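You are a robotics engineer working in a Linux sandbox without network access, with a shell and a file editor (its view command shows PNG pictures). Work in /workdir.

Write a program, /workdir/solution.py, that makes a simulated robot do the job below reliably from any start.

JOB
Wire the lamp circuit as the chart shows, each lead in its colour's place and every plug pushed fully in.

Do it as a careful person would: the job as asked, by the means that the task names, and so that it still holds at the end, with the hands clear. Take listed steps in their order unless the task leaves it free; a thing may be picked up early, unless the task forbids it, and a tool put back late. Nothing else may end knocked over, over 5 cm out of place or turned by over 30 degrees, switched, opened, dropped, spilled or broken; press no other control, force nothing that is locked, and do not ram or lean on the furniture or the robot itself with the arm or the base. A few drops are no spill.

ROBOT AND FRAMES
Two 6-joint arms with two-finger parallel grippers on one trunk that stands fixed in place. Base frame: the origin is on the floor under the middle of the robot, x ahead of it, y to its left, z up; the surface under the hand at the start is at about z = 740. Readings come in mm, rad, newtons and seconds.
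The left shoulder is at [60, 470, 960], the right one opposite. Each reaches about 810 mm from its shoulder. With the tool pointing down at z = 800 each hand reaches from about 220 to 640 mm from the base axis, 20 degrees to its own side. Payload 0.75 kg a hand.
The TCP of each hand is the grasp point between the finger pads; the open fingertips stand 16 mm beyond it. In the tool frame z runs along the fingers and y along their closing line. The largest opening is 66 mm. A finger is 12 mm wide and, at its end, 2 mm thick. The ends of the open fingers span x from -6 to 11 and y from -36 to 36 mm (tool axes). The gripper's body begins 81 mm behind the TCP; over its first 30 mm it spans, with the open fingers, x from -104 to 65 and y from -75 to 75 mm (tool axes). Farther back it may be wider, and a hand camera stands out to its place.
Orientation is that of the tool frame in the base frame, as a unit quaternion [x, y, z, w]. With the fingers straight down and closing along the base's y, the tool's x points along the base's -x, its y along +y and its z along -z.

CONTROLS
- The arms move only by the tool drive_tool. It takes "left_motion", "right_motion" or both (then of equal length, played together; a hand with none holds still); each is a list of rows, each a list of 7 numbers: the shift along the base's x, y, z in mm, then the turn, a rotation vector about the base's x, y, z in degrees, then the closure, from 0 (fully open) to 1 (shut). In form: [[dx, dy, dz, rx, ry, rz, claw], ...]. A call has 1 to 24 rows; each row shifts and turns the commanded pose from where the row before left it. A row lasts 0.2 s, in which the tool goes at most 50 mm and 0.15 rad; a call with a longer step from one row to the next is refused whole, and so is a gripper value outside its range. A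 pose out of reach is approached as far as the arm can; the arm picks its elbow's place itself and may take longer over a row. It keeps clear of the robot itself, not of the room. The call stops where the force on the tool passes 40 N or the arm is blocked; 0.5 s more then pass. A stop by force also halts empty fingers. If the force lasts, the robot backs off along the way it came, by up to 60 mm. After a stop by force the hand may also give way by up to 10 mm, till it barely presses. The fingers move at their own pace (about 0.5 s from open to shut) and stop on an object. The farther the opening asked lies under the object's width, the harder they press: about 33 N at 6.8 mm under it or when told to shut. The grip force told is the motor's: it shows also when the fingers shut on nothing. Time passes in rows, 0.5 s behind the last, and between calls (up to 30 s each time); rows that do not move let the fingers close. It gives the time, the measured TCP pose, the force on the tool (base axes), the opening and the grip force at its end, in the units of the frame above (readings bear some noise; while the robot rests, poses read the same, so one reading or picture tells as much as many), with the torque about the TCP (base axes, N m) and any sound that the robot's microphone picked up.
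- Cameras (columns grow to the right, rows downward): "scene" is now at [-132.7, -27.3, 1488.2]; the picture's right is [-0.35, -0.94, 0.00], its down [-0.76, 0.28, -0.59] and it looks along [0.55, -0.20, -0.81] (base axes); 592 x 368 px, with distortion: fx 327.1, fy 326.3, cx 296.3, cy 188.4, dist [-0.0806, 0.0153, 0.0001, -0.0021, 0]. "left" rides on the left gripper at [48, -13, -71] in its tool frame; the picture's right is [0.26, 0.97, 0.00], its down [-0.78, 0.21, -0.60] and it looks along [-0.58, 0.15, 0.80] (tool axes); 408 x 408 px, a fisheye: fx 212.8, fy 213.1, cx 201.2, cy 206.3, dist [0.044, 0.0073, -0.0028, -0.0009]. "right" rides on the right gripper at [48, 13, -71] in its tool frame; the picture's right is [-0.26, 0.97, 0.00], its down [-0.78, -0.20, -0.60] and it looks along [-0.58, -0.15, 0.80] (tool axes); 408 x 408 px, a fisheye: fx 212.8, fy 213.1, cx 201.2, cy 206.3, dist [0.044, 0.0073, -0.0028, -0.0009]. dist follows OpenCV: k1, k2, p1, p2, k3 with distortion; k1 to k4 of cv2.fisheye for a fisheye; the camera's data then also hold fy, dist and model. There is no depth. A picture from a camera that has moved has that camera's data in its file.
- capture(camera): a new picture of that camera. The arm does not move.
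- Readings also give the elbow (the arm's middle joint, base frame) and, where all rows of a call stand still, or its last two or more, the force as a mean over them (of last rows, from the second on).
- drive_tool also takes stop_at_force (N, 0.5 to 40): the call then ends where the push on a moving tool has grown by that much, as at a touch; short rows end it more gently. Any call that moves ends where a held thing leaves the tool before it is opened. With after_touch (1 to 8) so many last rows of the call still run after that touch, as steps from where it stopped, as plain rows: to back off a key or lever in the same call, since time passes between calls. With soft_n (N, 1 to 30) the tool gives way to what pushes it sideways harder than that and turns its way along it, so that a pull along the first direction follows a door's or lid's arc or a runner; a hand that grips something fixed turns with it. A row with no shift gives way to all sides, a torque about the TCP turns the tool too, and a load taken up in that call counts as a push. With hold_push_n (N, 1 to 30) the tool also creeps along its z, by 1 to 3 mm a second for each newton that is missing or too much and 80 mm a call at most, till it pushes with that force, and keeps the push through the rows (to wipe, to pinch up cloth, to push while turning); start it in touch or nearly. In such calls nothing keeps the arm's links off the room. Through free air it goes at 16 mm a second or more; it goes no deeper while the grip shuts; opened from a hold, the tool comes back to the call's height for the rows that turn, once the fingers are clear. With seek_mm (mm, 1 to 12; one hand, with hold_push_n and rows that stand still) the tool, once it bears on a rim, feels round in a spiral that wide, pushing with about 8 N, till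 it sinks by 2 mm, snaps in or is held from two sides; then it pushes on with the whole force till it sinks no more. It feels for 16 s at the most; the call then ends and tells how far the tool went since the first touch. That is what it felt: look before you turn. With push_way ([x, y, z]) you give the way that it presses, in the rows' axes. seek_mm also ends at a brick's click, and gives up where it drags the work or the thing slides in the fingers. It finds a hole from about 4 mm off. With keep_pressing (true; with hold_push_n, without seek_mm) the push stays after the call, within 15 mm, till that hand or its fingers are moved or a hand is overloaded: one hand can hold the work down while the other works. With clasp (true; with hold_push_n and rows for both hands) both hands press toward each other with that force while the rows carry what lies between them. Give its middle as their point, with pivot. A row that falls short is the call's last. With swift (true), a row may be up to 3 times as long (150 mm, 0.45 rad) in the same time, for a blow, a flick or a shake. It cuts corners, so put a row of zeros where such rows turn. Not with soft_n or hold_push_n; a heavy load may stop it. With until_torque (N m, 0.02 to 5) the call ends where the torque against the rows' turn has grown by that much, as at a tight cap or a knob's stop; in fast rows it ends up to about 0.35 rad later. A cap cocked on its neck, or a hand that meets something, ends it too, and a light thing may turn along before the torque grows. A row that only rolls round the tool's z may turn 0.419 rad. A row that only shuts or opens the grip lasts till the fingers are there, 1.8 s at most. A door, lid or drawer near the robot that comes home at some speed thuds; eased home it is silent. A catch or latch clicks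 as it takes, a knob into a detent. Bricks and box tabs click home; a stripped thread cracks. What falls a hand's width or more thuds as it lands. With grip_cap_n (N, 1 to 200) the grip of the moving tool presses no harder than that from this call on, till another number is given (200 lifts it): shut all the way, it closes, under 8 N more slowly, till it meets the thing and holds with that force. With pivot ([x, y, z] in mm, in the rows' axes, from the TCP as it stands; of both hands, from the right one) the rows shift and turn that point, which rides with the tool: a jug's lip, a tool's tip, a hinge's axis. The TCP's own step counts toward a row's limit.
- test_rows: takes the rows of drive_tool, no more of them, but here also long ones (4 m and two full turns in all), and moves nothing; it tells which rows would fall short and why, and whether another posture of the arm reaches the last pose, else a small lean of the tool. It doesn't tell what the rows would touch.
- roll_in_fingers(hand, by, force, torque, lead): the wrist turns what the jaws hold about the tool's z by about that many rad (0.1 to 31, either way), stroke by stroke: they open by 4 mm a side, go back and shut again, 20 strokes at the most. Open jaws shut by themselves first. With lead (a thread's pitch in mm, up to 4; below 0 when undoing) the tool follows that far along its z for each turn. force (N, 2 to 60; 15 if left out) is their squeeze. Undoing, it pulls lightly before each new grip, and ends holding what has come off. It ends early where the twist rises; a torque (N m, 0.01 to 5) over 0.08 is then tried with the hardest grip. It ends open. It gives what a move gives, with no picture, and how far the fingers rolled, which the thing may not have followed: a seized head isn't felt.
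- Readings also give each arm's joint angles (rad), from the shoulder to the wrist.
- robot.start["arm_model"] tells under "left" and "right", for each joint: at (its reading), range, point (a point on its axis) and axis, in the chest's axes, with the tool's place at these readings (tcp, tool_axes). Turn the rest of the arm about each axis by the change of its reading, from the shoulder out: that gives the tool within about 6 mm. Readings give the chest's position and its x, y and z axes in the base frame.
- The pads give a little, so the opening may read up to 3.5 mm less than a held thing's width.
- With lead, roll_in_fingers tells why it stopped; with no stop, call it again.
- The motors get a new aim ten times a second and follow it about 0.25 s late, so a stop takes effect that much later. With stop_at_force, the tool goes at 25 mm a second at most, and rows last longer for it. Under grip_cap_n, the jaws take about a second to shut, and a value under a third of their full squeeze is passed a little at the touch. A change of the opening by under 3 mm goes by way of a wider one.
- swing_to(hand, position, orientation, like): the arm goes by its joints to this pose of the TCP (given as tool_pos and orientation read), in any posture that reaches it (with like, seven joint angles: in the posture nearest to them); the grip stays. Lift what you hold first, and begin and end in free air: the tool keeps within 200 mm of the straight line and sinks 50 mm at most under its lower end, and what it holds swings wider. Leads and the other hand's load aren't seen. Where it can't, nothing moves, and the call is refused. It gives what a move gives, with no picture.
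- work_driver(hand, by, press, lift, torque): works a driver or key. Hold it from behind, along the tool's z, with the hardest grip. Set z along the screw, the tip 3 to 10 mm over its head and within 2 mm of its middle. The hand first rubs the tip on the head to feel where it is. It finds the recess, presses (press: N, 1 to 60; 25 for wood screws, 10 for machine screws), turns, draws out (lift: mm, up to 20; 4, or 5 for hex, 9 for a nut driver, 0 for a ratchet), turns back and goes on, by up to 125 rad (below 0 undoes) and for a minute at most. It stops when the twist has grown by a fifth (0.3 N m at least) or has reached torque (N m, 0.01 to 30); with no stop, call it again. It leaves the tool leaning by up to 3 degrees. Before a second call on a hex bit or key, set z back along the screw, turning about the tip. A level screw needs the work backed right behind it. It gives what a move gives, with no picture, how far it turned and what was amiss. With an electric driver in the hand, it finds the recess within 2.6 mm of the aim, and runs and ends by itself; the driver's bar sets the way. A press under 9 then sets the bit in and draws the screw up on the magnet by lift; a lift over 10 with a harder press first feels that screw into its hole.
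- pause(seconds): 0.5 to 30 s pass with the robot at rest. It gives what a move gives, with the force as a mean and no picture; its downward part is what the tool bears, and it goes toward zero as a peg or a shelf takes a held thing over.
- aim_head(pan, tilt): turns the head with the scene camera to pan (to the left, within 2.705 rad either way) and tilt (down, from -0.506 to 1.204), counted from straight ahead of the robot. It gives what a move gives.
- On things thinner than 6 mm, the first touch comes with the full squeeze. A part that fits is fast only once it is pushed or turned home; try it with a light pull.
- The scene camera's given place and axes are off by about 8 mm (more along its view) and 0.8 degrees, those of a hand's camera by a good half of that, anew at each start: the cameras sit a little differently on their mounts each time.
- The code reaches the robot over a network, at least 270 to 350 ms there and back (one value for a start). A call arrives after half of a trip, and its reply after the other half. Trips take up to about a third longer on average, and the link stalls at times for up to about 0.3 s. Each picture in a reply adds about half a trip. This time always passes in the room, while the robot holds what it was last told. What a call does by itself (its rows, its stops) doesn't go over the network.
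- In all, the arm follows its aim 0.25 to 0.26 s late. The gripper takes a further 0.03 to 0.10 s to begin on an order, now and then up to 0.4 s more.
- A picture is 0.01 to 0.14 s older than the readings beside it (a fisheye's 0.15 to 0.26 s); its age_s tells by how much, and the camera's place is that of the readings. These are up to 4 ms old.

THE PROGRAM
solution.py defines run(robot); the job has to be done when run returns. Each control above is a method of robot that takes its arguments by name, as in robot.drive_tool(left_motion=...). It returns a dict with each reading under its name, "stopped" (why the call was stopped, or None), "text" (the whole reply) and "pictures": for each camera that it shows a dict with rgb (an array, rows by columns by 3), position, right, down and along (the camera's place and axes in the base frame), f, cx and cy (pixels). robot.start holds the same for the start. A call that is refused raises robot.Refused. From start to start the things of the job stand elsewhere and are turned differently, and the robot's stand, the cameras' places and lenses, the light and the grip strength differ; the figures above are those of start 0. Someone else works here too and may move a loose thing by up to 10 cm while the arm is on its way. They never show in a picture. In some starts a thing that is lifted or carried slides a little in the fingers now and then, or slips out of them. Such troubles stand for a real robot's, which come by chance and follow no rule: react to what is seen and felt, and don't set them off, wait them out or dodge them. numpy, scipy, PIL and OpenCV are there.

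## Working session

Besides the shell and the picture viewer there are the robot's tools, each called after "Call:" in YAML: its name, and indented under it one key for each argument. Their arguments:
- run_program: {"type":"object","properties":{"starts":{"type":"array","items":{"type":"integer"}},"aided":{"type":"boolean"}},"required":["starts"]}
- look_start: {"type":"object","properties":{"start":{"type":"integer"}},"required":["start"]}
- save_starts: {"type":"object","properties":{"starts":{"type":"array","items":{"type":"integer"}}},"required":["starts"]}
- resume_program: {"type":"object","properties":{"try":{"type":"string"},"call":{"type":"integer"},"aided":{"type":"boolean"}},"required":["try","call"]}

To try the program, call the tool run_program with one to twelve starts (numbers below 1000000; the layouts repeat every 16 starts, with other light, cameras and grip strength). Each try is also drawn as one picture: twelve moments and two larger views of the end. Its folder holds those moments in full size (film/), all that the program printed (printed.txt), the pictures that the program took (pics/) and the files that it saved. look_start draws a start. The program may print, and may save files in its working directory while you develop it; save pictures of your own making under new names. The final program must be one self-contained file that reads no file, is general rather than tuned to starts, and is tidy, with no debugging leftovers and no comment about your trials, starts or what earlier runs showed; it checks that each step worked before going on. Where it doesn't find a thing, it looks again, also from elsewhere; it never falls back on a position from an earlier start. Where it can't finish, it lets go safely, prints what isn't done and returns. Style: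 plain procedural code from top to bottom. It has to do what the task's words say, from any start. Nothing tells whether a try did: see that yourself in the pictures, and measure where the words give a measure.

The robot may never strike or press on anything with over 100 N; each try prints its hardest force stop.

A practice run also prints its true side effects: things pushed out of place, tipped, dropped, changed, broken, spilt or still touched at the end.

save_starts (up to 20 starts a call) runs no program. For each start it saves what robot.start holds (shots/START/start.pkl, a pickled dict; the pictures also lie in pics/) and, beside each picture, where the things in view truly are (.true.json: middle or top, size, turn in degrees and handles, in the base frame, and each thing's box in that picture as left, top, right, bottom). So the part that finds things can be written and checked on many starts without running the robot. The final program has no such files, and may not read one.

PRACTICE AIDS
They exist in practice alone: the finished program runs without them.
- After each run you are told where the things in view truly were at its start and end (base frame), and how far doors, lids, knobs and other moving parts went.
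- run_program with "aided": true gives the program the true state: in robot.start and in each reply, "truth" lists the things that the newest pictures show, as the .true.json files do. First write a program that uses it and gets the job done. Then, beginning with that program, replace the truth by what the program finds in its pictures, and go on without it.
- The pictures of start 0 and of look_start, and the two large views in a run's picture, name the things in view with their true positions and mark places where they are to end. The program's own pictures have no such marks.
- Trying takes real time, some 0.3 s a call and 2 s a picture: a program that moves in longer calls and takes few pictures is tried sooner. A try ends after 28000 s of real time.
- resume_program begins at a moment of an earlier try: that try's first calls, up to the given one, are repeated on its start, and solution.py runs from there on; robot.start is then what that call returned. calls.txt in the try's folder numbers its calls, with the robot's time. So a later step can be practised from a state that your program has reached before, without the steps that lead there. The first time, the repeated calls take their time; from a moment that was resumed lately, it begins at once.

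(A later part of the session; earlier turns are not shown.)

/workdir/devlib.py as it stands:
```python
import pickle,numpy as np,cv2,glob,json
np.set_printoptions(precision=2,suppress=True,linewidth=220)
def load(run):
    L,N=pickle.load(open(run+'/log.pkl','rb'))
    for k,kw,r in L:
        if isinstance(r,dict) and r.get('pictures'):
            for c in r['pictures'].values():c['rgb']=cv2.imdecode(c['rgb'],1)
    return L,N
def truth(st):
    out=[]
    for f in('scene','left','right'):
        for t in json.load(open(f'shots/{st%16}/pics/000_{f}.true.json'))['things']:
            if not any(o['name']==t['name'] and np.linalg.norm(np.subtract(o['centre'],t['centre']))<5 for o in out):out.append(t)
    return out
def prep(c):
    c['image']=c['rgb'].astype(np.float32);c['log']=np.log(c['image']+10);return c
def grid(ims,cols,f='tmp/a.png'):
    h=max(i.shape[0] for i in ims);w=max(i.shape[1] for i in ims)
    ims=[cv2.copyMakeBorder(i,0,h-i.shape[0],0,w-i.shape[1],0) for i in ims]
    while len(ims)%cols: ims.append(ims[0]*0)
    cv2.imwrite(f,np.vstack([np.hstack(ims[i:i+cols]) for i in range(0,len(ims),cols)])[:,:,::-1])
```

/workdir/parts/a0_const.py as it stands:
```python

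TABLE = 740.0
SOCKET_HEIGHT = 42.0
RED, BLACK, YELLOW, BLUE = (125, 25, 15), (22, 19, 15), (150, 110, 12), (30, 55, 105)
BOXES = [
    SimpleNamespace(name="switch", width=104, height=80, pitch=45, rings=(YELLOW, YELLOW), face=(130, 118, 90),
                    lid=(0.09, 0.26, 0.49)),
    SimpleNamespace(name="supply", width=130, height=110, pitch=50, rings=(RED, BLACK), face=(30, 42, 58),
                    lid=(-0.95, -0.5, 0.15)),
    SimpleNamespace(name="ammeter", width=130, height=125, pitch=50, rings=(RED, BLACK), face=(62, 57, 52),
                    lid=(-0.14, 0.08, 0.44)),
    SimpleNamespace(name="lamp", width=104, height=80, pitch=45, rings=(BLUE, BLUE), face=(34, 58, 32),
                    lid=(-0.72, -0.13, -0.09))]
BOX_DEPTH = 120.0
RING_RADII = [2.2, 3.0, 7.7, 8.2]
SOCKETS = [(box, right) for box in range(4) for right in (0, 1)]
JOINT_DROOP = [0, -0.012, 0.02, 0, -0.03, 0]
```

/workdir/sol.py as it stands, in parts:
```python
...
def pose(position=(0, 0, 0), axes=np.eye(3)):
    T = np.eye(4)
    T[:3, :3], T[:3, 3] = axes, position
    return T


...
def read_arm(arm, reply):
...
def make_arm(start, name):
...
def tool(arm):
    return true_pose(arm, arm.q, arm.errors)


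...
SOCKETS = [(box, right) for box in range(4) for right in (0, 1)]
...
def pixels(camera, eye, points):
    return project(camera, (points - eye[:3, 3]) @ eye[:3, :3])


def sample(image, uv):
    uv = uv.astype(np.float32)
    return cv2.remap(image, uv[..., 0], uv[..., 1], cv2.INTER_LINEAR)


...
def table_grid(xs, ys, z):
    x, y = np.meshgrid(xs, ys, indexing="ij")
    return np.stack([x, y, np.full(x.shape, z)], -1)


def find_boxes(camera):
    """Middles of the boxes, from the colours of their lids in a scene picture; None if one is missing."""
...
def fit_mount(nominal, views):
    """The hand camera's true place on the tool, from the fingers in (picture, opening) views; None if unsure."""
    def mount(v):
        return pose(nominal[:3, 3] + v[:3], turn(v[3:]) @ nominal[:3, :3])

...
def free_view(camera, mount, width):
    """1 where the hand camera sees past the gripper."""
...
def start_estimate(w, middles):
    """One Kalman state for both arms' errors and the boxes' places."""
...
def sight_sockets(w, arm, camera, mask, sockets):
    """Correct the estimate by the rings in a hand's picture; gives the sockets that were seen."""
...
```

```bash
cd /workdir; cat an7.py; echo ------; cat an8.py; echo -----; cat fing.py | head -60; echo ----; cat solution.py | tail -70; ls runs/012_start0 runs/012_start0/pics shots | head -80; cat mont.py
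```

```text
from devlib import *
import sol
from sol import *
import fing,time,sys
NM=('switch box','battery supply','ammeter','lamp box')
prof={}
fr=sol.find_ring
def spy(camera,eye,mask,frame,socket,reach):
    r=fr(camera,eye,mask,frame,socket,reach)
    if r:
        out.append('%d%d r%.0f s%.2f/%.1f e%.1f'%(*socket,reach,r[1],r[2],np.linalg.norm(r[0]-pixels(camera,eye,frame[:3,3]))))
        if r[2]>.98 and reach<6 and np.linalg.norm(frame[:3,3]-eye[:3,3])<190:
            span=np.arange(-12,12.01,.25);y,z=np.meshgrid(span,span);uv=pixels(camera,eye,carry(frame,np.stack([0*y,y,z],-1)))+r[0]-pixels(camera,eye,frame[:3,3])
            prof.setdefault(socket,[]).append(sample(camera['image'],uv))
    return r
sol.find_ring=spy
for st in(5,8,15):
    L=pickle.load(open(f'runs/007_start{st}/log.pkl','rb'));S=L[0][2];T={t['name']:t for t in truth(st)}
    w=SimpleNamespace(arms=[make_arm(S,n) for n in('left','right')]);start_estimate(w,find_boxes(prep(L[-1][2]['pictures']['scene'])))
    for arm in w.arms:
        h=arm.name
        V=[(prep(L[i][2]['pictures'][h]),L[i-1][2][h+'_gripper_width']) for i in range(len(L)) if L[i][0]=='fing' and h in L[i][2].get('pictures',{})]
        arm.mount=fit_mount(pose(*fing.nominal(h)),[V[0],V[2]])
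        for i in range(len(L)):
            if L[i][0]=='view' and h in L[i][2].get('pictures',{}):
                read_arm(arm,L[i-1][2]);c=prep(L[i][2]['pictures'][h]);out=[];t=time.time()
                seen=sight_sockets(w,arm,c,free_view(c,arm.mount,arm.width),SOCKETS)
                if st==5:print(h,len(seen),' | '.join(out),'%.2fs'%(time.time()-t))
    print(st,(w.state[48:].reshape(4,3)*[1,1,57.3]-[T[n]['centre'][:2]+[T[n]['yaw']+90] for n in NM]).round(1).tolist(),np.sqrt(np.diag(w.spread))[48:51])
grid([cv2.resize(np.clip(np.mean(prof[k],0)*1.6,0,255).astype(np.uint8),None,fx=3,fy=3) for k in sorted(prof)],4)
span=np.arange(-12,12.01,.25);r=np.hypot(*np.meshgrid(span,span))
for k in sorted(prof):
    m=np.mean(prof[k],0);print(k,len(prof[k]),[m[abs(r-a)<.2].mean(0).round().astype(int).tolist() for a in(0,1.5,2.5,3,3.5,4,5.5,7,7.5,8,8.5,9,10.5)])
------
from devlib import *
from sol import *
import fing,lib0
OUT=pickle.load(open('tmp/views.pkl','rb'));NM=['switch box','battery supply','ammeter','lamp box']
D=[]
for (st,h),o in OUT.items():
    L=pickle.load(open(f'runs/007_start{st}/log.pkl','rb'));arm=make_arm(L[0][2],h)
    V=[(prep(L[i][2]['pictures'][h]),L[i-1][2][h+'_gripper_width']) for i in range(len(L)) if L[i][0]=='fing' and h in L[i][2].get('pictures',{})]
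    arm.mount=fit_mount(pose(*fing.nominal(h)),[V[0],V[2]]);vs=[]
    for vi,(r,c,cmd,prev) in enumerate(o['V']):
        read_arm(arm,r);ob=[(NM.index(n),k,z) for (v,n,k),(z,sc) in o['obs'].items() if v==vi]
        T=true_pose(arm,arm.q,np.r_[o['x'],np.zeros(18)]);A=np.array([gap(true_pose(arm,arm.q,np.r_[o['x'],np.zeros(18)]+e*1e-5),T)/1e-5 for e in np.eye(24)]).T
        if ob:vs.append((T,A,c,ob))
    D.append((st,arm,vs,o))
def f(x):
    g=x[:12];res=[];pri=[g*[0,0,0,0,0,1/3,1/3,1/3,1/1,1/1,1/1,1/1]*.3]
    for n,(st,arm,vs,o) in enumerate(D):
        e=x[48+24*n:72+24*n];pri.append(e*.3);bx=x[12+12*(n//2):24+12*(n//2)].reshape(4,3);pri.append(bx.ravel()*.7)
        for T,A,c,ob in vs:
            d=A@(e*ARM_SPREAD+np.r_[[0]*7,g[8]/100,g[9]/100,g[10]/100,g[11]/100,[0]*7,g[5:8],0,0,0]);eye=pose(T[:3,3]+d[:3],turn(d[3:])@T[:3,:3])@arm.mount
            for b,k,z in ob:
                t=o['T'][NM[b]];R=turn([0,0,np.radians(t['yaw']+90+bx[b,2])])
                res.append(pixels(c,eye,R@[-60+g[4],(.5-k)*(BOXES[b].pitch+g[int(b in(1,2))]),42+g[2+int(b in(1,2))]]+[t['centre'][0]+bx[b,0],t['centre'][1]+bx[b,1],740])-z)
    f.res=np.array(res);return np.concatenate(pri+[f.res.ravel()])
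s=least_squares(f,np.zeros(48+24*6),max_nfev=4);f(s.x)
C=np.linalg.pinv(s.jac.T@s.jac)*.3**2
print('pitch small,big; height small,big; face; tool xyz; gain2345',s.x[:12],np.sqrt(np.diag(C))[:12],np.sqrt((f.res**2).mean()))
E=s.x[48:].reshape(6,24);print(np.round(E,1))
-----
from lib0 import *
from scipy.optimize import least_squares
from scipy.ndimage import gaussian_filter1d
np.set_printoptions(precision=2,suppress=True,linewidth=200)
def nominal(h):
    s=-1 if h=='left' else 1
    return np.array([48.,12.7*s,-71.5]),Rot.from_rotvec([-31.2,-24,72.4] if s<0 else [-25.7,-33.3,100.8],degrees=True).as_matrix()
def segs(g,w,p):
    out=[]
    for s in(1,-1):
        f=lambda x,y,z:np.array([x,s*(w/2+y),z])
        mid=f(0,1,8)
        sees_inner=s*p[1]<w/2
        out.append((f(g[0]+2*g[1],g[2]+2*g[3],14),f(g[0]+22*g[1],g[2]+22*g[3],-6),mid,s))
        if sees_inner:
            out.append((f(-g[4]-2*g[5],g[6],14),f(-g[4]-32*g[5],g[6]+32*g[7],-16),mid,s))
            out.append((f(-4,g[6],16),f(4,g[6],16),f(0,8,8),s))
        else:
            out.append((f(g[0]+2*g[1],g[6],14),f(g[0]+22*g[1],g[6]+22*g[7],-6),f(0,8,8),s))
    return out
def pts(g,w,p0):
    X=[];T=[];M=[];S=[]
    for a,b,m,s in segs(g,w,p0):
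        n=14 if abs(a[2]-b[2])>1 else 5
        X+=list(np.linspace(a,b,n));T+=[(b-a)/np.linalg.norm(b-a)]*n;M+=[m]*n;S+=[s]*n
    return map(np.array,(X,T,M,S))
def normals(c,p,R,X,T,M):
    u=project(c,(X-p)@R);t=project(c,(X+T-p)@R)-u;n=np.c_[-t[:,1],t[:,0]];n/=np.linalg.norm(n,axis=1)[:,None]
    n*=np.sign(((u-project(c,(M-p)@R))*n).sum(1))[:,None]
    return u,n
def trace(im,u,n,rng):
    s=np.arange(-rng-2,rng+2.01,.25)
    pr=sample(im,u[:,None]+s[None,:,None]*n[:,None]);g=gaussian_filter1d(pr,3,axis=1,order=1)*4
    j=g[:,8:-8].argmax(1)+8;i=np.arange(len(u));a,b,c=g[i,j-1],g[i,j],g[i,j+1]
    ok=(b>=a)&(b>=c)&(b>6)
    return u+n*(s[j]+.125*(a-c)/np.minimum(a-2*b+c,-1e-6))[:,None]*ok[:,None],ok
def pose(h,v):
    p,R=nominal(h);return p+v[:3],Rot.from_rotvec(v[3:],degrees=True).as_matrix()@R
def rob(e):return np.sign(e)*np.sqrt(np.log1p(e*e))
def calib(h,c,w,g):
    p,R=nominal(h);im=c['rgb'].astype(np.float32).mean(2)
    X,T,M,S=pts(g,w,p);u,n=normals(c,p,R,X,T,M)
    L=cv2.GaussianBlur(np.log(im+15),(0,0),1.5);gx,gy=cv2.Sobel(L,-1,1,0)/8,cv2.Sobel(L,-1,0,1)/8
    d=np.stack(np.meshgrid(np.arange(-9,9.1,.75),np.arange(-9,9.1,.75),np.arange(-15,15.1,1.5)),-1).reshape(-1,3)@R.T
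    U=project(c,(X[None]-p-d[:,None])@R)
    sc=np.minimum(sample(gx,U)*n[:,0]+sample(gy,U)*n[:,1],.15).mean(1)
    v=np.r_[d[sc.argmax()],0,0,0]
    for rng in(3,2):
        u,n=normals(c,*pose(h,v),X,T,M);q,ok=trace(im,u,n,rng)
        def f(v):
            p,R=pose(h,v);return np.r_[rob(((project(c,(X-p)@R)-q)*n).sum(1)[ok]/.5),v[:3]/5,v[3:]/.3]
        v=least_squares(f,v).x
    return v,sc.max(),ok.mean(),np.median(abs(f(v)[:-6]))
if __name__=='__main__':
    g=np.array([6,.2,2,.55,6,.2,0,0]);D=[]
    for st in(5,8,15):
        L=pickle.load(open(f'runs/007_start{st}/log.pkl','rb'))
        for h in('left','right'):
            D.append((h,[(L[i][2]['pictures'][h],L[i-1][2][h+'_gripper_width']) for i in range(len(L)) if L[i][0]=='fing' and h in L[i][2].get('pictures',{})]))
    for it in range(4):
----
    arm.lag = arm.sag.copy() if aimed is None else aimed - arm.q
    return not reply["stopped"]


def nudge(w, arm, goal, learn=True, **options):
    """A short move in which each joint is led through its friction band."""
    before = arm.q
    wanted = joints_for(arm, goal, before, arm.errors) - before
    way = np.sign(wanted) * (np.abs(wanted) > 0.0007)
    lag = np.where(way != 0, arm.sag + way * arm.band, arm.lag)
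    done = drive(w, arm, [chain(arm, before + wanted + lag)[0]], **options)
    if learn and done:
        went = (arm.q - before) * way > 0.001
        excess = np.where(went, arm.lag - lag, np.where(way != 0, arm.lag - lag + way * 0.001, 0))
        turned = way * arm.way < 0
        arm.sag += np.where(turned, 0.5, 0.8) * excess
        arm.band = np.clip(arm.band + np.where(turned, 0.3, 0) * excess * way, FRICTION_BAND / 3, FRICTION_BAND * 2.5)
        arm.way = np.where(went, way, arm.way)
    return done


def travel(w, arm, goals, **options):
    q, aims = arm.q, []
    for goal in goals:
        q, last = joints_for(arm, goal, q, arm.errors), q
        way = np.clip((q - last) / 0.01, -1, 1)
        aims.append(chain(arm, q + arm.sag + way * arm.band)[0])
    done = drive(w, arm, aims, **options)
    if done:
        arm.way = np.round(way)
        arm.sag = np.where(arm.way != 0, arm.lag - arm.way * arm.band, arm.sag)
    return done


def run(robot):
    w=SimpleNamespace(robot=robot);A=[make_arm(robot.start,n) for n in('left','right')]
    for a in A:travel(w,a,[pose([300,450*a.side,1000],hand_axes(0,0))])
    robot.aim_head(pan=0,tilt=0.85);robot.capture(camera='scene')
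    for a in A:
        for y in((260,60) if a.side>0 else (-260,-80)):
            travel(w,a,[pose([380,y,890],hand_axes(0,0))],rest=1);robot.capture(camera=a.name)
        travel(w,a,[pose([350,(150 if a.side>0 else -150),860],hand_axes(0,22))],rest=1);robot.capture(camera=a.name)
        travel(w,a,[pose([300,450*a.side,1000],hand_axes(0,0))])


import pickle as _pickle, traceback as _tb, time as _time
LOG = []
def _pack(r):
    r = dict(r)
    if r.get('pictures'):
        r['pictures'] = {k: dict(c, rgb=cv2.imencode('.png', c['rgb'])[1]) for k, c in r['pictures'].items()}
    return r
class _Rec:
    def __init__(s, robot):
        s.r = robot; s.start = robot.start; s.Refused = robot.Refused; LOG.append(('start', {}, _pack(robot.start)))
    def __getattr__(s, name):
        def call(**kw):
            try: r = getattr(s.r, name)(**kw)
            except s.Refused as e:
                LOG.append((name, kw, str(e))); raise
            LOG.append((name, kw, _pack(r))); return r
        return call
NOTES = []
def note(tag, **kw): NOTES.append((len(LOG) - 1, tag, kw))
_run = run
def run(robot):
    t = _time.process_time()
    try: _run(_Rec(robot))
    except Exception: print(_tb.format_exc()[-900:])
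    _pickle.dump((LOG, NOTES), open('log.pkl', 'wb')); print('cpu', round(_time.process_time() - t))
runs/012_start0:
calls.txt
film
film.png
log.pkl
pics
printed.txt
solution.py

runs/012_start0/pics:
000_left.json
000_left.png
000_right.json
000_right.png
000_scene.json
000_scene.png
005_scene.json
005_scene.png
007_left.json
007_left.png
010_left.json
010_left.png
012_left.json
012_left.png
016_right.json
016_right.png
018_right.json
018_right.png
021_right.json
021_right.png

shots:
0
1
10
11
12
13
14
15
2
3
4
5
6
7
8
9
import sys,cv2,numpy as np,glob
# usage: mont.py out cols scale files...
out,cols,sc=sys.argv[1],int(sys.argv[2]),float(sys.argv[3])
ims=[]
for f in sys.argv[4:]:
    im=cv2.imread(f)
    if im.shape[0]==im.shape[1] and ('left' in f or 'right' in f): im=im[::-1,::-1].copy()
    im=cv2.resize(im,None,fx=sc,fy=sc,interpolation=cv2.INTER_CUBIC if sc>=1 else cv2.INTER_AREA)
    cv2.putText(im,f.split('/')[-1][:-4],(3,14),0,0.5,(255,255,255),1)
    ims.append(im)
h=max(i.shape[0] for i in ims);w=max(i.shape[1] for i in ims)
ims=[cv2.copyMakeBorder(i,0,h-i.shape[0],0,w-i.shape[1],0) for i in ims]
while len(ims)%cols: ims.append(ims[0]*0)
cv2.imwrite(out,np.vstack([np.hstack(ims[i:i+cols]) for i in range(0,len(ims),cols)]))
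```

View /workdir/start0/pics/000_scene.png

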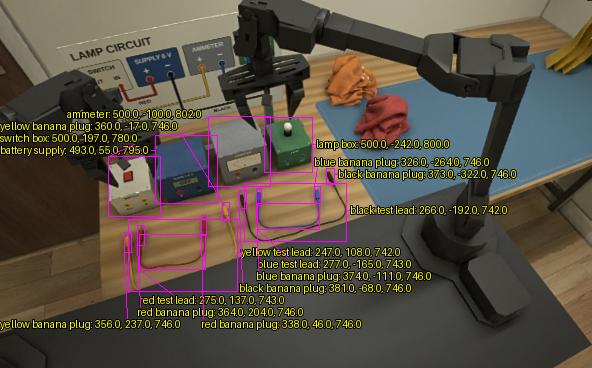

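```bash
cd /workdir; sed -i 's/pitch=45/pitch=44/; s/pitch=50/pitch=48/' parts/a0_const.py; cat parts/a_core.py parts/a0_const.py parts/b_see.py parts/c_ring.py > sol.py; python3 an7.py | tail -12; python3 mont.py tmp/b.png 3 1.3 runs/012_start0/pics/{007_left,010_left,012_left,016_right,018_right,021_right}.png
```

```text
right 3 10 r10 s0.96/0.9 e1.2 | 20 r5 s0.92/1.0 e1.0 | 21 r4 s0.97/1.0 e0.6 0.46s
right 2 30 r7 s0.95/1.0 e0.3 | 31 r3 s0.95/1.0 e0.1 0.52s
5 [[11.5, -5.3, -0.7], [10.0, -5.6, -0.8], [8.5, -5.2, -0.5], [7.4, -5.6, -0.4]] [3.5  3.94 0.01]
8 [[3.3, -1.2, 0.5], [4.0, -1.0, -0.0], [4.3, -0.0, 0.4], [5.0, -0.6, 0.1]] [3.55 4.09 0.01]
15 [[5.2, 1.6, 0.4], [6.1, 1.4, 0.2], [7.1, 1.2, -0.1], [8.8, 1.9, 0.5]] [3.37 3.85 0.01]
(0, 1) 1 [[36, 25, 6], [60, 44, 16], [87, 66, 24], [101, 76, 26], [111, 83, 25], [118, 87, 22], [124, 92, 22], [125, 99, 47], [126, 103, 58], [126, 105, 68], [125, 107, 75], [124, 108, 80], [121, 108, 86]]
(1, 0) 1 [[38, 22, 12], [59, 32, 23], [84, 40, 30], [94, 40, 30], [101, 37, 28], [105, 33, 23], [107, 27, 18], [103, 47, 43], [97, 53, 51], [86, 55, 57], [73, 53, 58], [58, 49, 57], [35, 42, 55]]
(1, 1) 10 [[29, 18, 7], [38, 28, 17], [53, 44, 34], [51, 43, 33], [39, 32, 24], [28, 21, 14], [18, 13, 7], [36, 32, 27], [49, 47, 43], [54, 53, 52], [47, 49, 51], [38, 42, 46], [30, 37, 45]]
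(2, 0) 2 [[27, 18, 6], [42, 25, 14], [72, 39, 27], [86, 40, 29], [92, 34, 23], [94, 26, 15], [96, 17, 7], [95, 38, 26], [95, 51, 39], [91, 60, 48], [81, 61, 49], [72, 58, 48], [64, 57, 47]]
(2, 1) 3 [[32, 23, 11], [38, 29, 17], [56, 47, 36], [54, 46, 36], [40, 33, 24], [26, 20, 12], [18, 13, 6], [38, 31, 21], [61, 53, 41], [77, 68, 55], [78, 69, 56], [72, 63, 51], [68, 60, 49]]
(3, 0) 3 [[20, 16, 12], [33, 31, 33], [42, 45, 54], [42, 48, 63], [38, 48, 67], [33, 46, 69], [25, 42, 69], [40, 55, 68], [45, 59, 65], [45, 60, 58], [42, 57, 49], [38, 53, 40], [30, 48, 27]]
(3, 1) 4 [[30, 23, 14], [37, 33, 29], [49, 50, 55], [49, 53, 65], [43, 52, 69], [35, 48, 70], [27, 44, 72], [43, 58, 70], [51, 65, 69], [52, 67, 62], [48, 62, 51], [41, 56, 39], [34, 51, 28]]
```

View /workdir/tmp/b.png

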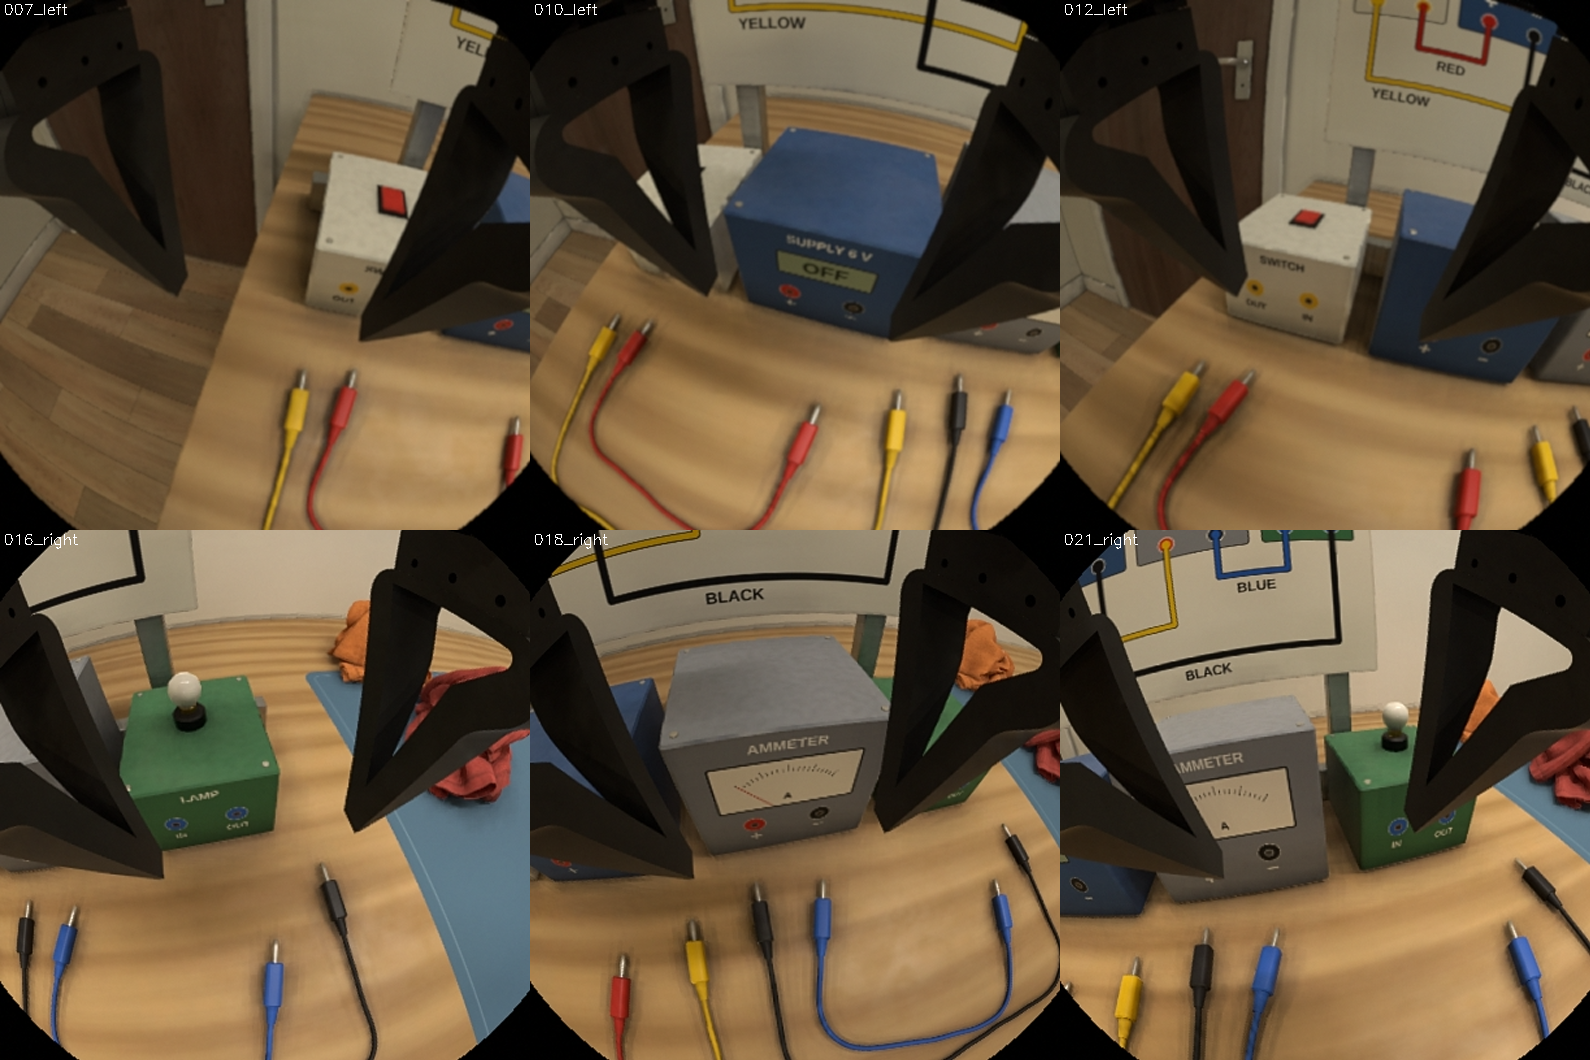

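```bash
cd /workdir; ls runs/010_start5/pics runs/010_start15/pics runs/011_start5/pics | grep -v json | tr '\n' ' '; sed -n '/^def run/,/^import pickle/p' runs/010_start5/solution.py | head -70; cat start0/pics/000_left.json; python3 -c "
import pickle;S=pickle.load(open('shots/0/start.pkl','rb'));print(S.keys());print(S['pictures']['left'].keys())"
```

```text
runs/010_start15/pics: 000_left.png 000_right.png 000_scene.png  runs/010_start5/pics: 000_left.png 000_right.png 000_scene.png  runs/011_start5/pics: 000_left.png 000_right.png 000_scene.png def run(robot):
    w=SimpleNamespace(robot=robot);rng=np.random.default_rng(0)
    for name,spots in(('left',[(480,100),(420,330)]),('right',[(440,-30),(500,-250)])):
        arm=make_arm(robot.start,name)
        if name=='left':
            o=make_arm(robot.start,'right');travel(w,o,[pose([330,-380,1000],hand_axes(0,0))]);other=o
        else: arm=other
        for x,y in spots:
            R=hand_axes(0,20);P=np.array([x,y,930.])
            travel(w,arm,[pose(P+[-40,0,0],R)]);note('travel',e=gap(pose(P+[-40,0,0],R),tool(arm)),lag=arm.lag)
            def n(p,tag):
                q0=arm.q;g=pose(p,R);wanted=joints_for(arm,g,q0)-q0
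                nudge(w,arm,g);note(tag,e=gap(g,tool(arm)),lag=arm.lag,wanted=wanted,went=arm.q-q0,sag=arm.sag.copy(),band=arm.band.copy())
            for k in range(3):
                p=P+rng.normal(0,3,3)
                for i in range(3):n(p+[-22,0,12],'settle%d'%i)
                for s in(12,6,3,1.5,0,-1.5):n(p+s*np.array([-1,0,.55]),'los')
                for s in(4,7):n(p+[s,0,-.8],'in')
        travel(w,arm,[pose([330,380*arm.side,1000],hand_axes(0,0))])


import pickle as _pickle, traceback as _tb, time as _time
def run(robot):
    t = _time.process_time()
    try: _run(_Rec(robot))
    except Exception: print(_tb.format_exc()[-900:])
    _pickle.dump((LOG, NOTES), open('log.pkl', 'wb')); print('cpu', round(_time.process_time() - t))
{"position": [283.0, 111.7, 1070.4], "right": [-0.2511, 0.9677, 0.0205], "down": [0.7856, 0.1914, 0.5884], "along": [0.5656, 0.1638, -0.8083], "f": 212.8, "cx": 201.2, "cy": 206.3, "fy": 213.1, "dist": [0.044, 0.0073, -0.0028, -0.0009], "model": "fisheye", "age_s": 0.202}dict_keys(['stopped', 'text', 'time_s', 'left_tool_pos', 'left_orientation', 'left_wrist_force', 'left_moment', 'left_gripper_width', 'left_finger_force', 'left_joint angles', 'left_elbow', 'right_tool_pos', 'right_orientation', 'right_wrist_force', 'right_moment', 'right_gripper_width', 'right_finger_force', 'right_joint angles', 'right_elbow', 'chest position', 'chest axes', 'head pan, tilt', 'pictures', 'arm_model'])
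dict_keys(['position', 'right', 'down', 'along', 'f', 'cx', 'cy', 'fy', 'dist', 'model', 'age_s', 'rgb'])
```

```bash
cd /workdir; cat > t1.py <<'E'
from devlib import *
for run in ['003_start0','004_start5','005_start5','006_start5','007_start15','008_start5','009_start5']:
    try:
        L=pickle.load(open(f'runs/{run}/log.pkl','rb'))
    except Exception as e:
        print(run,e);continue
    out=[]
    for i,x in enumerate(L):
        r=x[2] if len(x)>2 else x[-1]
        if isinstance(r,dict) and r.get('pictures'): out.append((i,x[0],list(r['pictures'])))
    print(run,len(L),out[:30])
E
python3 t1.py | cut -c1-900; sed -n '/^def run/,$p' runs/005_start5/solution.py | head -60
```

```text
003_start0 33 [(1, 'cap', ['left']), (3, 'cap', ['left']), (5, 'cap', ['left']), (23, 'cap', ['left']), (25, 'cap', ['left']), (27, 'cap', ['left']), (29, 'cap', ['left']), (31, 'cap', ['left']), (32, 'cap', ['scene'])]
004_start5 [Errno 2] No such file or directory: 'runs/004_start5/log.pkl'
005_start5 38 [(0, 'start', ['scene', 'right', 'left']), (3, 'cap', ['right']), (5, 'cap', ['right']), (7, 'cap', ['right']), (9, 'cap', ['right']), (12, 'cap', ['right']), (15, 'cap', ['right']), (18, 'cap', ['right']), (21, 'cap', ['right']), (24, 'cap', ['right']), (27, 'cap', ['right']), (30, 'cap', ['right']), (33, 'cap', ['right']), (35, 'cap', ['right']), (37, 'cap', ['right'])]
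006_start5 34 [(0, 'start', ['right']), (3, 'cap', ['right']), (7, 'cap', ['right']), (10, 'cap', ['right']), (14, 'cap', ['right']), (20, 'cap', ['right']), (28, 'cap', ['right']), (31, 'cap', ['right']), (33, 'cap', ['right'])]
007_start15 129 [(0, 'start', ['scene', 'right', 'left']), (5, 'fing', ['left']), (7, 'fing', ['left']), (9, 'fing', ['left']), (11, 'fing', ['left']), (14, 'view', ['left']), (16, 'view', ['left']), (18, 'view', ['left']), (20, 'view', ['left']), (22, 'view', ['left']), (24, 'view', ['left']), (26, 'view', ['left']), (28, 'view', ['left']), (30, 'view', ['left']), (32, 'view', ['left']), (34, 'view', ['left']), (36, 'view', ['left']), (38, 'view', ['left']), (68, 'fing', ['right']), (70, 'fing', ['right']), (72, 'fing', ['right']), (74, 'fing', ['right']), (77, 'view', ['right']), (79, 'view', ['right']), (81, 'view', ['right']), (83, 'view', ['right']), (85, 'view', ['right']), (87, 'view', ['right']), (89, 'view', ['right']), (91, 'view', ['right'])]
008_start5 10 [(0, 'start', ['right']), (3, 'cap', ['right']), (5, 'cap', ['right']), (8, 'cap', ['right'])]
009_start5 21 [(0, 'start', ['right'])]
def run(robot):
    init(robot);h='right';N='blue banana plug'
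    R=Rt(11-2,30);c=np.array([424,-168,746.])-[3,4,0]
    zt=R.apply([0,0,1])
    P=c-zt*9+[-3,0,0]
    go(h,P+[0,0,100],R,0.55,'over');go(h,P+[0,0,30],tag='hover',still=1);show(cap(h),N,h)
    r=go(h,P+[0,0,-20],tag='down',step=5,stop_at_force=6);print(r['text']);show(cap(h),N,h)
    r=go(h,g=1,tag='shut');show(cap(h),N,h)
    r=go(h,CMD[h][0]+[0,0,50],tag='lift',still=1);t=show(cap(h),N,h,['lamp box'])
    goal=np.array([477-29.5-10,-135+22.5-1-0.7,782])
    for i in range(3):
        d=goal-t['centre'];dy=-89-t['yaw']
        go(h,CMD[h][0]+d+[-20,0,0],Rot.from_euler('z',dy,degrees=True)*CMD[h][1],quiet=True)
        go(h,CMD[h][0]+[20,0,0],tag='pre',step=10,still=1);t=show(cap(h),N,h,['lamp box'])
    for i in range(10):
        r=go(h,CMD[h][0]+[4,0,0],tag='push',still=1)
        show(cap(h) if i%2 else r,N,h,['lamp box'])
    print(r['text'])
    go(h,g=0.65,tag='open');show(cap(h),N,h,['lamp box'])
    go(h,CMD[h][0]+[-30,0,40],tag='away');show(cap(h),N,h,['lamp box'])
    save()
```

```bash
cd /workdir; cat > t1.py <<'E'
from devlib import *
L=pickle.load(open('runs/005_start5/log.pkl','rb'));M=pickle.load(open('runs/003_start0/log.pkl','rb'))
ims=[]
for l,i,h in [(L,3,'right'),(L,5,'right'),(L,7,'right'),(L,9,'right'),(L,18,'right'),(L,33,'right'),(L,35,'right'),(L,37,'right'),(M,5,'left'),(M,23,'left'),(M,25,'left'),(M,27,'left')]:
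    im=l[i][-1]['pictures'][h]['rgb'][::-1,::-1]
    ims.append(cv2.resize(im[140:300,120:280],None,fx=2.5,fy=2.5,interpolation=cv2.INTER_CUBIC))
grid(ims,4)
E
python3 t1.py
```

```text
(no output)
```

View /workdir/tmp/a.png

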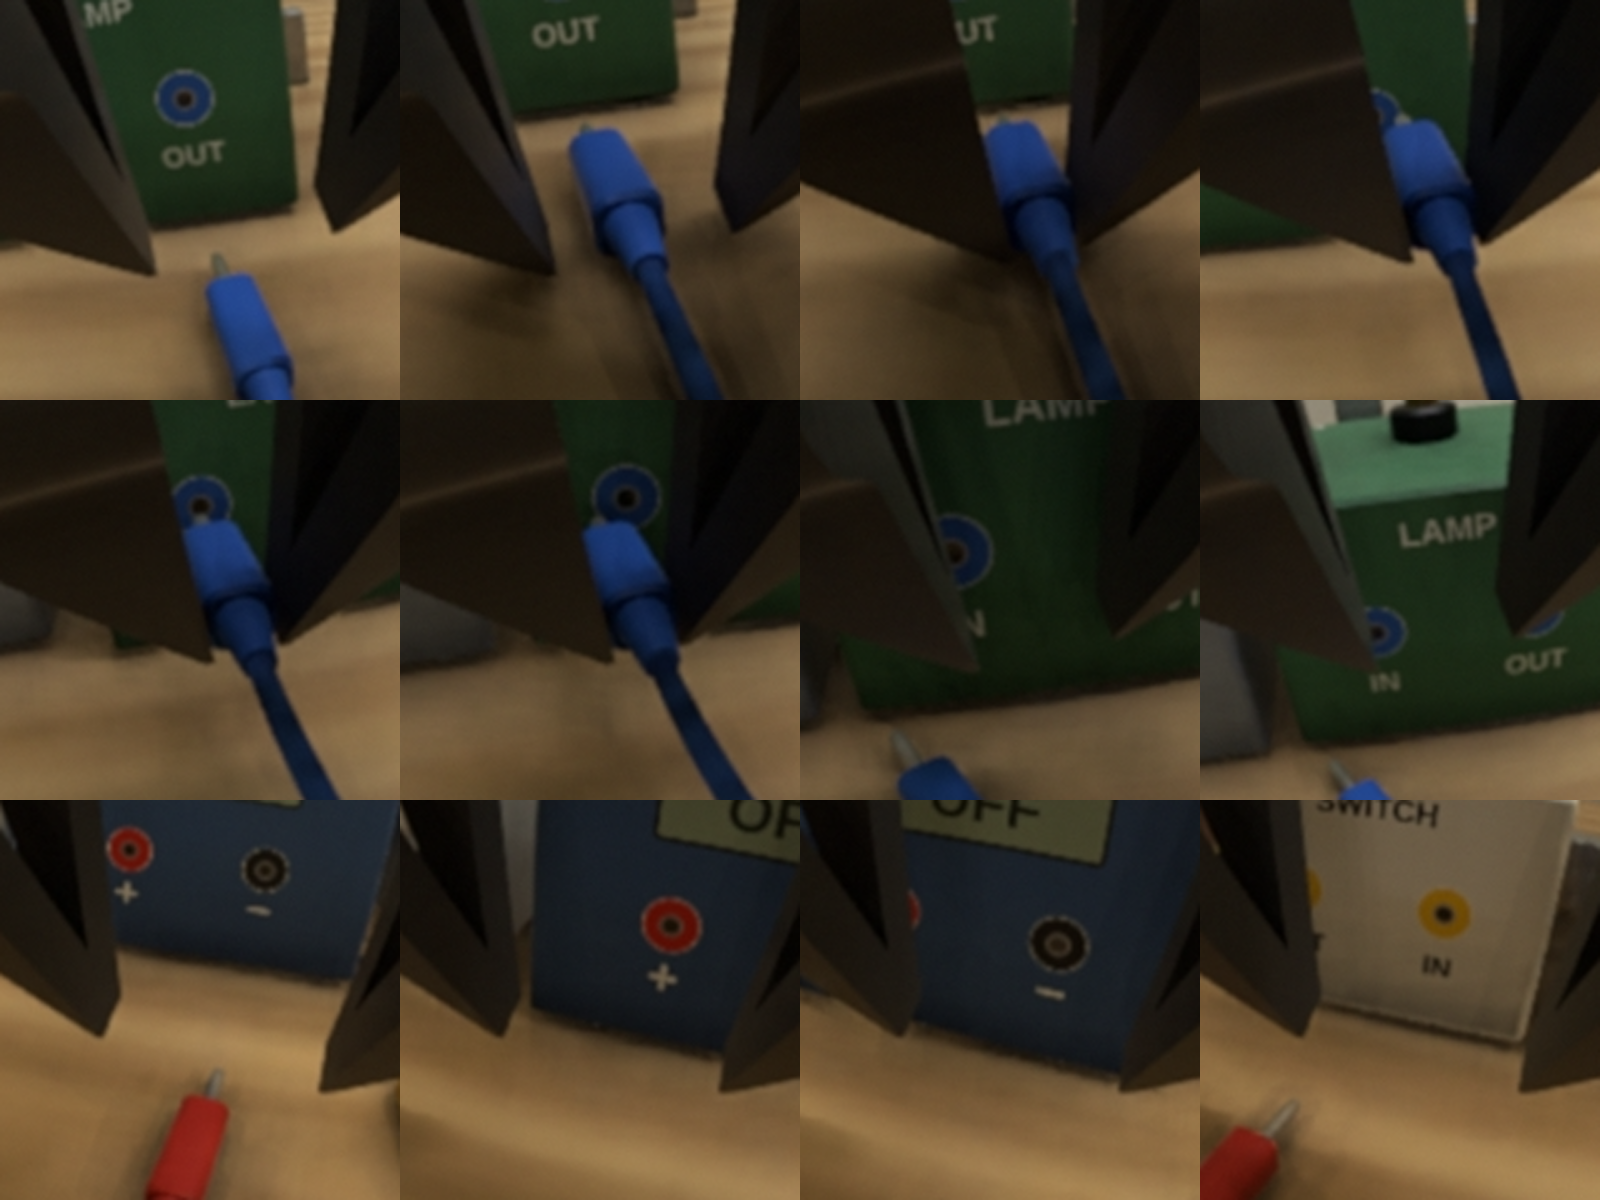

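```bash
cd /workdir; cat > an9.py <<'E'
from devlib import *
from sol import *
D=[]
def nominal_mount(S,h):
    c=S['pictures'][h];T=pose(S[h+'_tool_pos'],Rotation.from_quat(S[h+'_orientation']).as_matrix())
    return np.linalg.inv(T)@pose(c['position'],Rotation.from_matrix(np.transpose([c['right'],c['down'],c['along']])).as_matrix())
for st in (0,1,2,3,4,6,7,9,11,12,13,14):
    L,N=load(f'runs/012_start{st}');S=L[0][2]
    w=SimpleNamespace(arms=[make_arm(S,n) for n in('left','right')])
    sc=[r['pictures']['scene'] for k,kw,r in L if k=='capture' and kw['camera']=='scene'][0]
    start_estimate(w,find_boxes(prep(sc)))
    for arm in w.arms:
        h=arm.name;idx=[i for i,(k,kw,r) in enumerate(L) if k=='capture' and kw['camera']==h]
        nom=nominal_mount(S,h)
        arm.mount=fit_mount(nom,[(prep(L[i][2]['pictures'][h]),L[i-1][2][h+'_gripper_width']) for i in idx[:2]])
        if arm.mount is None: print('no mount',st,h);arm.mount=nom
        arm.idx=idx
    for rep in range(2):
      for arm in w.arms:
        for i in arm.idx:
            read_arm(arm,L[i-1][2]);c=prep(L[i][2]['pictures'][arm.name]);m=free_view(c,arm.mount,arm.width)
            seen=sight_sockets(w,arm,c,m,SOCKETS)
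            if rep: D.append((st,arm.name,i,{k:v for k,v in c.items() if k not in('image','log')},tool(arm)@arm.mount,m.astype(np.uint8),w.state[48:].copy(),len(seen)))
    print(st,[a.mount[:3,3].round(1).tolist() for a in w.arms],[d[-1] for d in D[-6:]],w.state[48:].reshape(4,3)[1])
pickle.dump(D,open('tmp/tv.pkl','wb'))
E
python3 an9.py
```

```text
0 [[45.5, -11.9, -70.8], [42.5, 7.0, -68.1]] [0, 0, 0, 0, 0, 0] [496.  64.   0.]
1 [[49.6, -8.0, -71.0], [45.5, 14.5, -63.4]] [0, 2, 2, 0, 0, 0] [544.87 150.51   0.01]
2 [[44.2, -16.2, -67.0], [43.0, 16.4, -67.8]] [0, 2, 2, 0, 2, 0] [599.32 108.77   0.  ]
3 [[49.8, -11.6, -77.7], [47.9, 10.7, -74.2]] [0, 0, 0, 0, 0, 5] [496.71  11.09   0.02]
4 [[48.9, -14.0, -75.8], [45.2, 12.0, -74.0]] [0, 2, 0, 0, 2, 0] [553.72  54.56  -0.01]
6 [[52.8, -11.3, -73.7], [46.2, 17.1, -68.6]] [0, 2, 0, 0, 2, 0] [606.14  51.94  -0.03]
7 [[43.0, -11.5, -71.6], [48.8, 11.7, -75.3]] [0, 0, 2, 0, 0, 3] [493.27   8.25   0.  ]
no mount 9 left
9 [[48.4, -13.1, -72.2], [44.3, 12.9, -68.5]] [1, 0, 0, 0, 0, 0] [514.95 198.48  -0.  ]
11 [[46.7, -14.5, -71.7], [50.7, 13.4, -81.6]] [0, 0, 2, 0, 0, 0] [483.51 165.73   0.05]
12 [[45.1, -8.7, -67.0], [52.8, 11.5, -75.0]] [3, 3, 2, 0, 0, 0] [554.54 207.78   0.  ]
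13 [[47.6, -10.0, -66.1], [44.2, 10.8, -65.3]] [0, 2, 0, 0, 1, 0] [508.94  53.22  -0.01]
14 [[43.0, -11.0, -67.0], [43.0, 7.8, -71.8]] [0, 1, 0, 0, 2, 2] [551.5   -7.42  -0.  ]
```

```bash
cd /workdir; cat > an10.py <<'E'
from devlib import *
from sol import *
D=pickle.load(open('tmp/tv.pkl','rb'))
ims=[];F=[]
for st,h,i,c,eye,m,bx,n in D:
    c=prep(c);g=table_grid(np.arange(600,230,-1.),np.arange(eye[1,3]+220,eye[1,3]-220,-1.),748)
    uv=pixels(c,eye,g);im=sample(c['image'],uv);mk=sample(m.astype(np.float32),uv)
    if i in(10,16): ims.append(cv2.resize((im*(.3+.7*mk[...,None])).astype(np.uint8),None,fx=.6,fy=.6,interpolation=cv2.INTER_AREA))
grid(ims,6)
E
python3 an10.py
```

```text
(no output)
```

View /workdir/tmp/a.png

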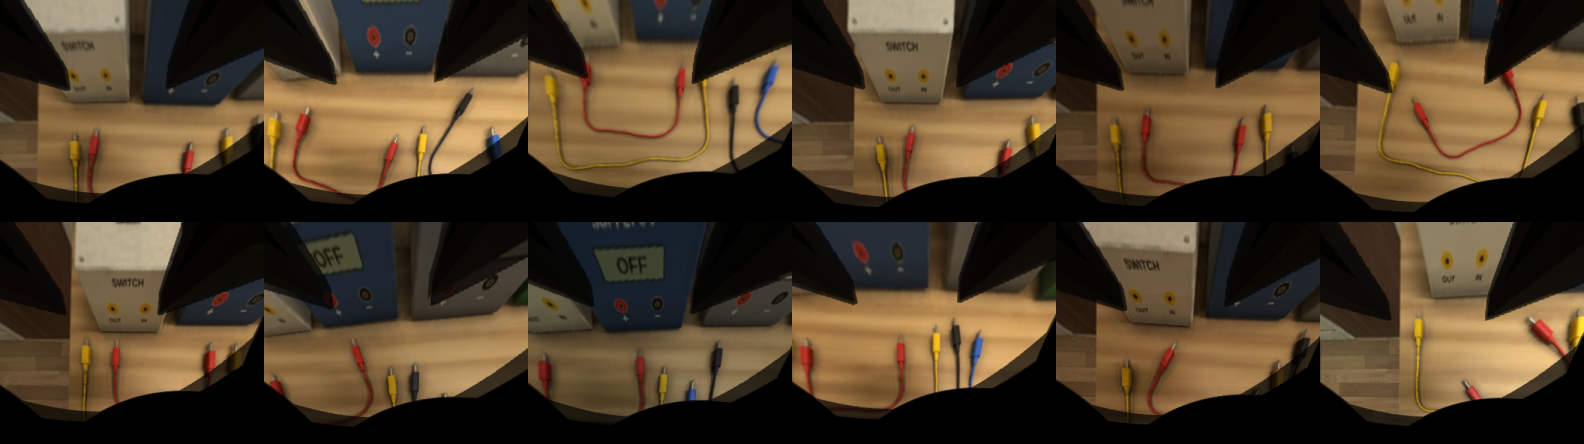

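```bash
cd /workdir; cat > an10.py <<'E'
from devlib import *
from sol import *
D=pickle.load(open('tmp/tv.pkl','rb'))
R={k:[] for k in 'rybk'};W=[]
for st,h,i,c,eye,m,bx,n in D:
    c=prep(c);face=bx.reshape(4,3)[:,0].min()-75
    g=table_grid(np.arange(face,230,-1.),np.arange(eye[1,3]+150,eye[1,3]-150,-1.),748)
    uv=pixels(c,eye,g);L=sample(c['log'],uv);mk=sample(m.astype(np.float32),uv)>.99
    mk&=g[...,1]<bx[1]+50
    if mk.sum()<3000: continue
    wood=np.median(L[mk],0);d=L-wood;rg=d[...,0]-d[...,1];gb=d[...,1]-d[...,2];l=d.mean(2);W.append(wood)
    for k,b in dict(r=rg>.45,y=(gb>.3)&(rg<.3),b=(rg+gb<-.9),k=(l<-.7)&(abs(rg+gb+.3)<.4)&(rg<.2)).items():
        b=cv2.erode((b&mk).astype(np.uint8),np.ones((7,7),np.uint8))
        n,lab,stt,_=cv2.connectedComponentsWithStats(b)
        for j in range(1,n):
            if 30<stt[j,4]<450: R[k].append([np.median(x[lab==j]) for x in(rg,gb,l)])
print(np.percentile(W,[0,50,100],axis=0)); W=np.array(W);print(np.percentile(W[:,:2]-W[:,1:],[0,5,50,95,100],axis=0).T)
for k in R: print(k,len(R[k]),np.percentile(R[k],[0,5,50,95,100],axis=0).T.round(2).tolist())
E
python3 an10.py
```

```text
[[4.62 4.58 4.14]
 [5.11 4.88 4.48]
 [5.38 5.21 4.88]]
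[[-0.23  0.18  0.23  0.28  0.3 ]
 [ 0.04  0.27  0.39  0.45  0.47]]
r 70 [[0.46, 0.46, 0.86, 0.99, 1.35], [-0.31, -0.3, -0.19, 0.32, 0.36], [-1.38, -0.82, -0.47, 0.09, 0.15]]
y 43 [[-0.04, -0.03, 0.01, 0.04, 0.08], [0.53, 0.62, 1.09, 1.31, 1.66], [-0.84, -0.57, -0.18, 0.18, 0.25]]
b 67 [[-0.72, -0.7, -0.56, -0.45, -0.4], [-0.96, -0.95, -0.84, -0.45, -0.44], [-1.01, -0.54, -0.19, 0.0, 0.06]]
k 33 [[-0.44, -0.28, -0.16, -0.05, -0.01], [-0.36, -0.34, -0.27, 0.07, 0.19], [-1.62, -1.49, -1.09, -0.89, -0.78]]
```

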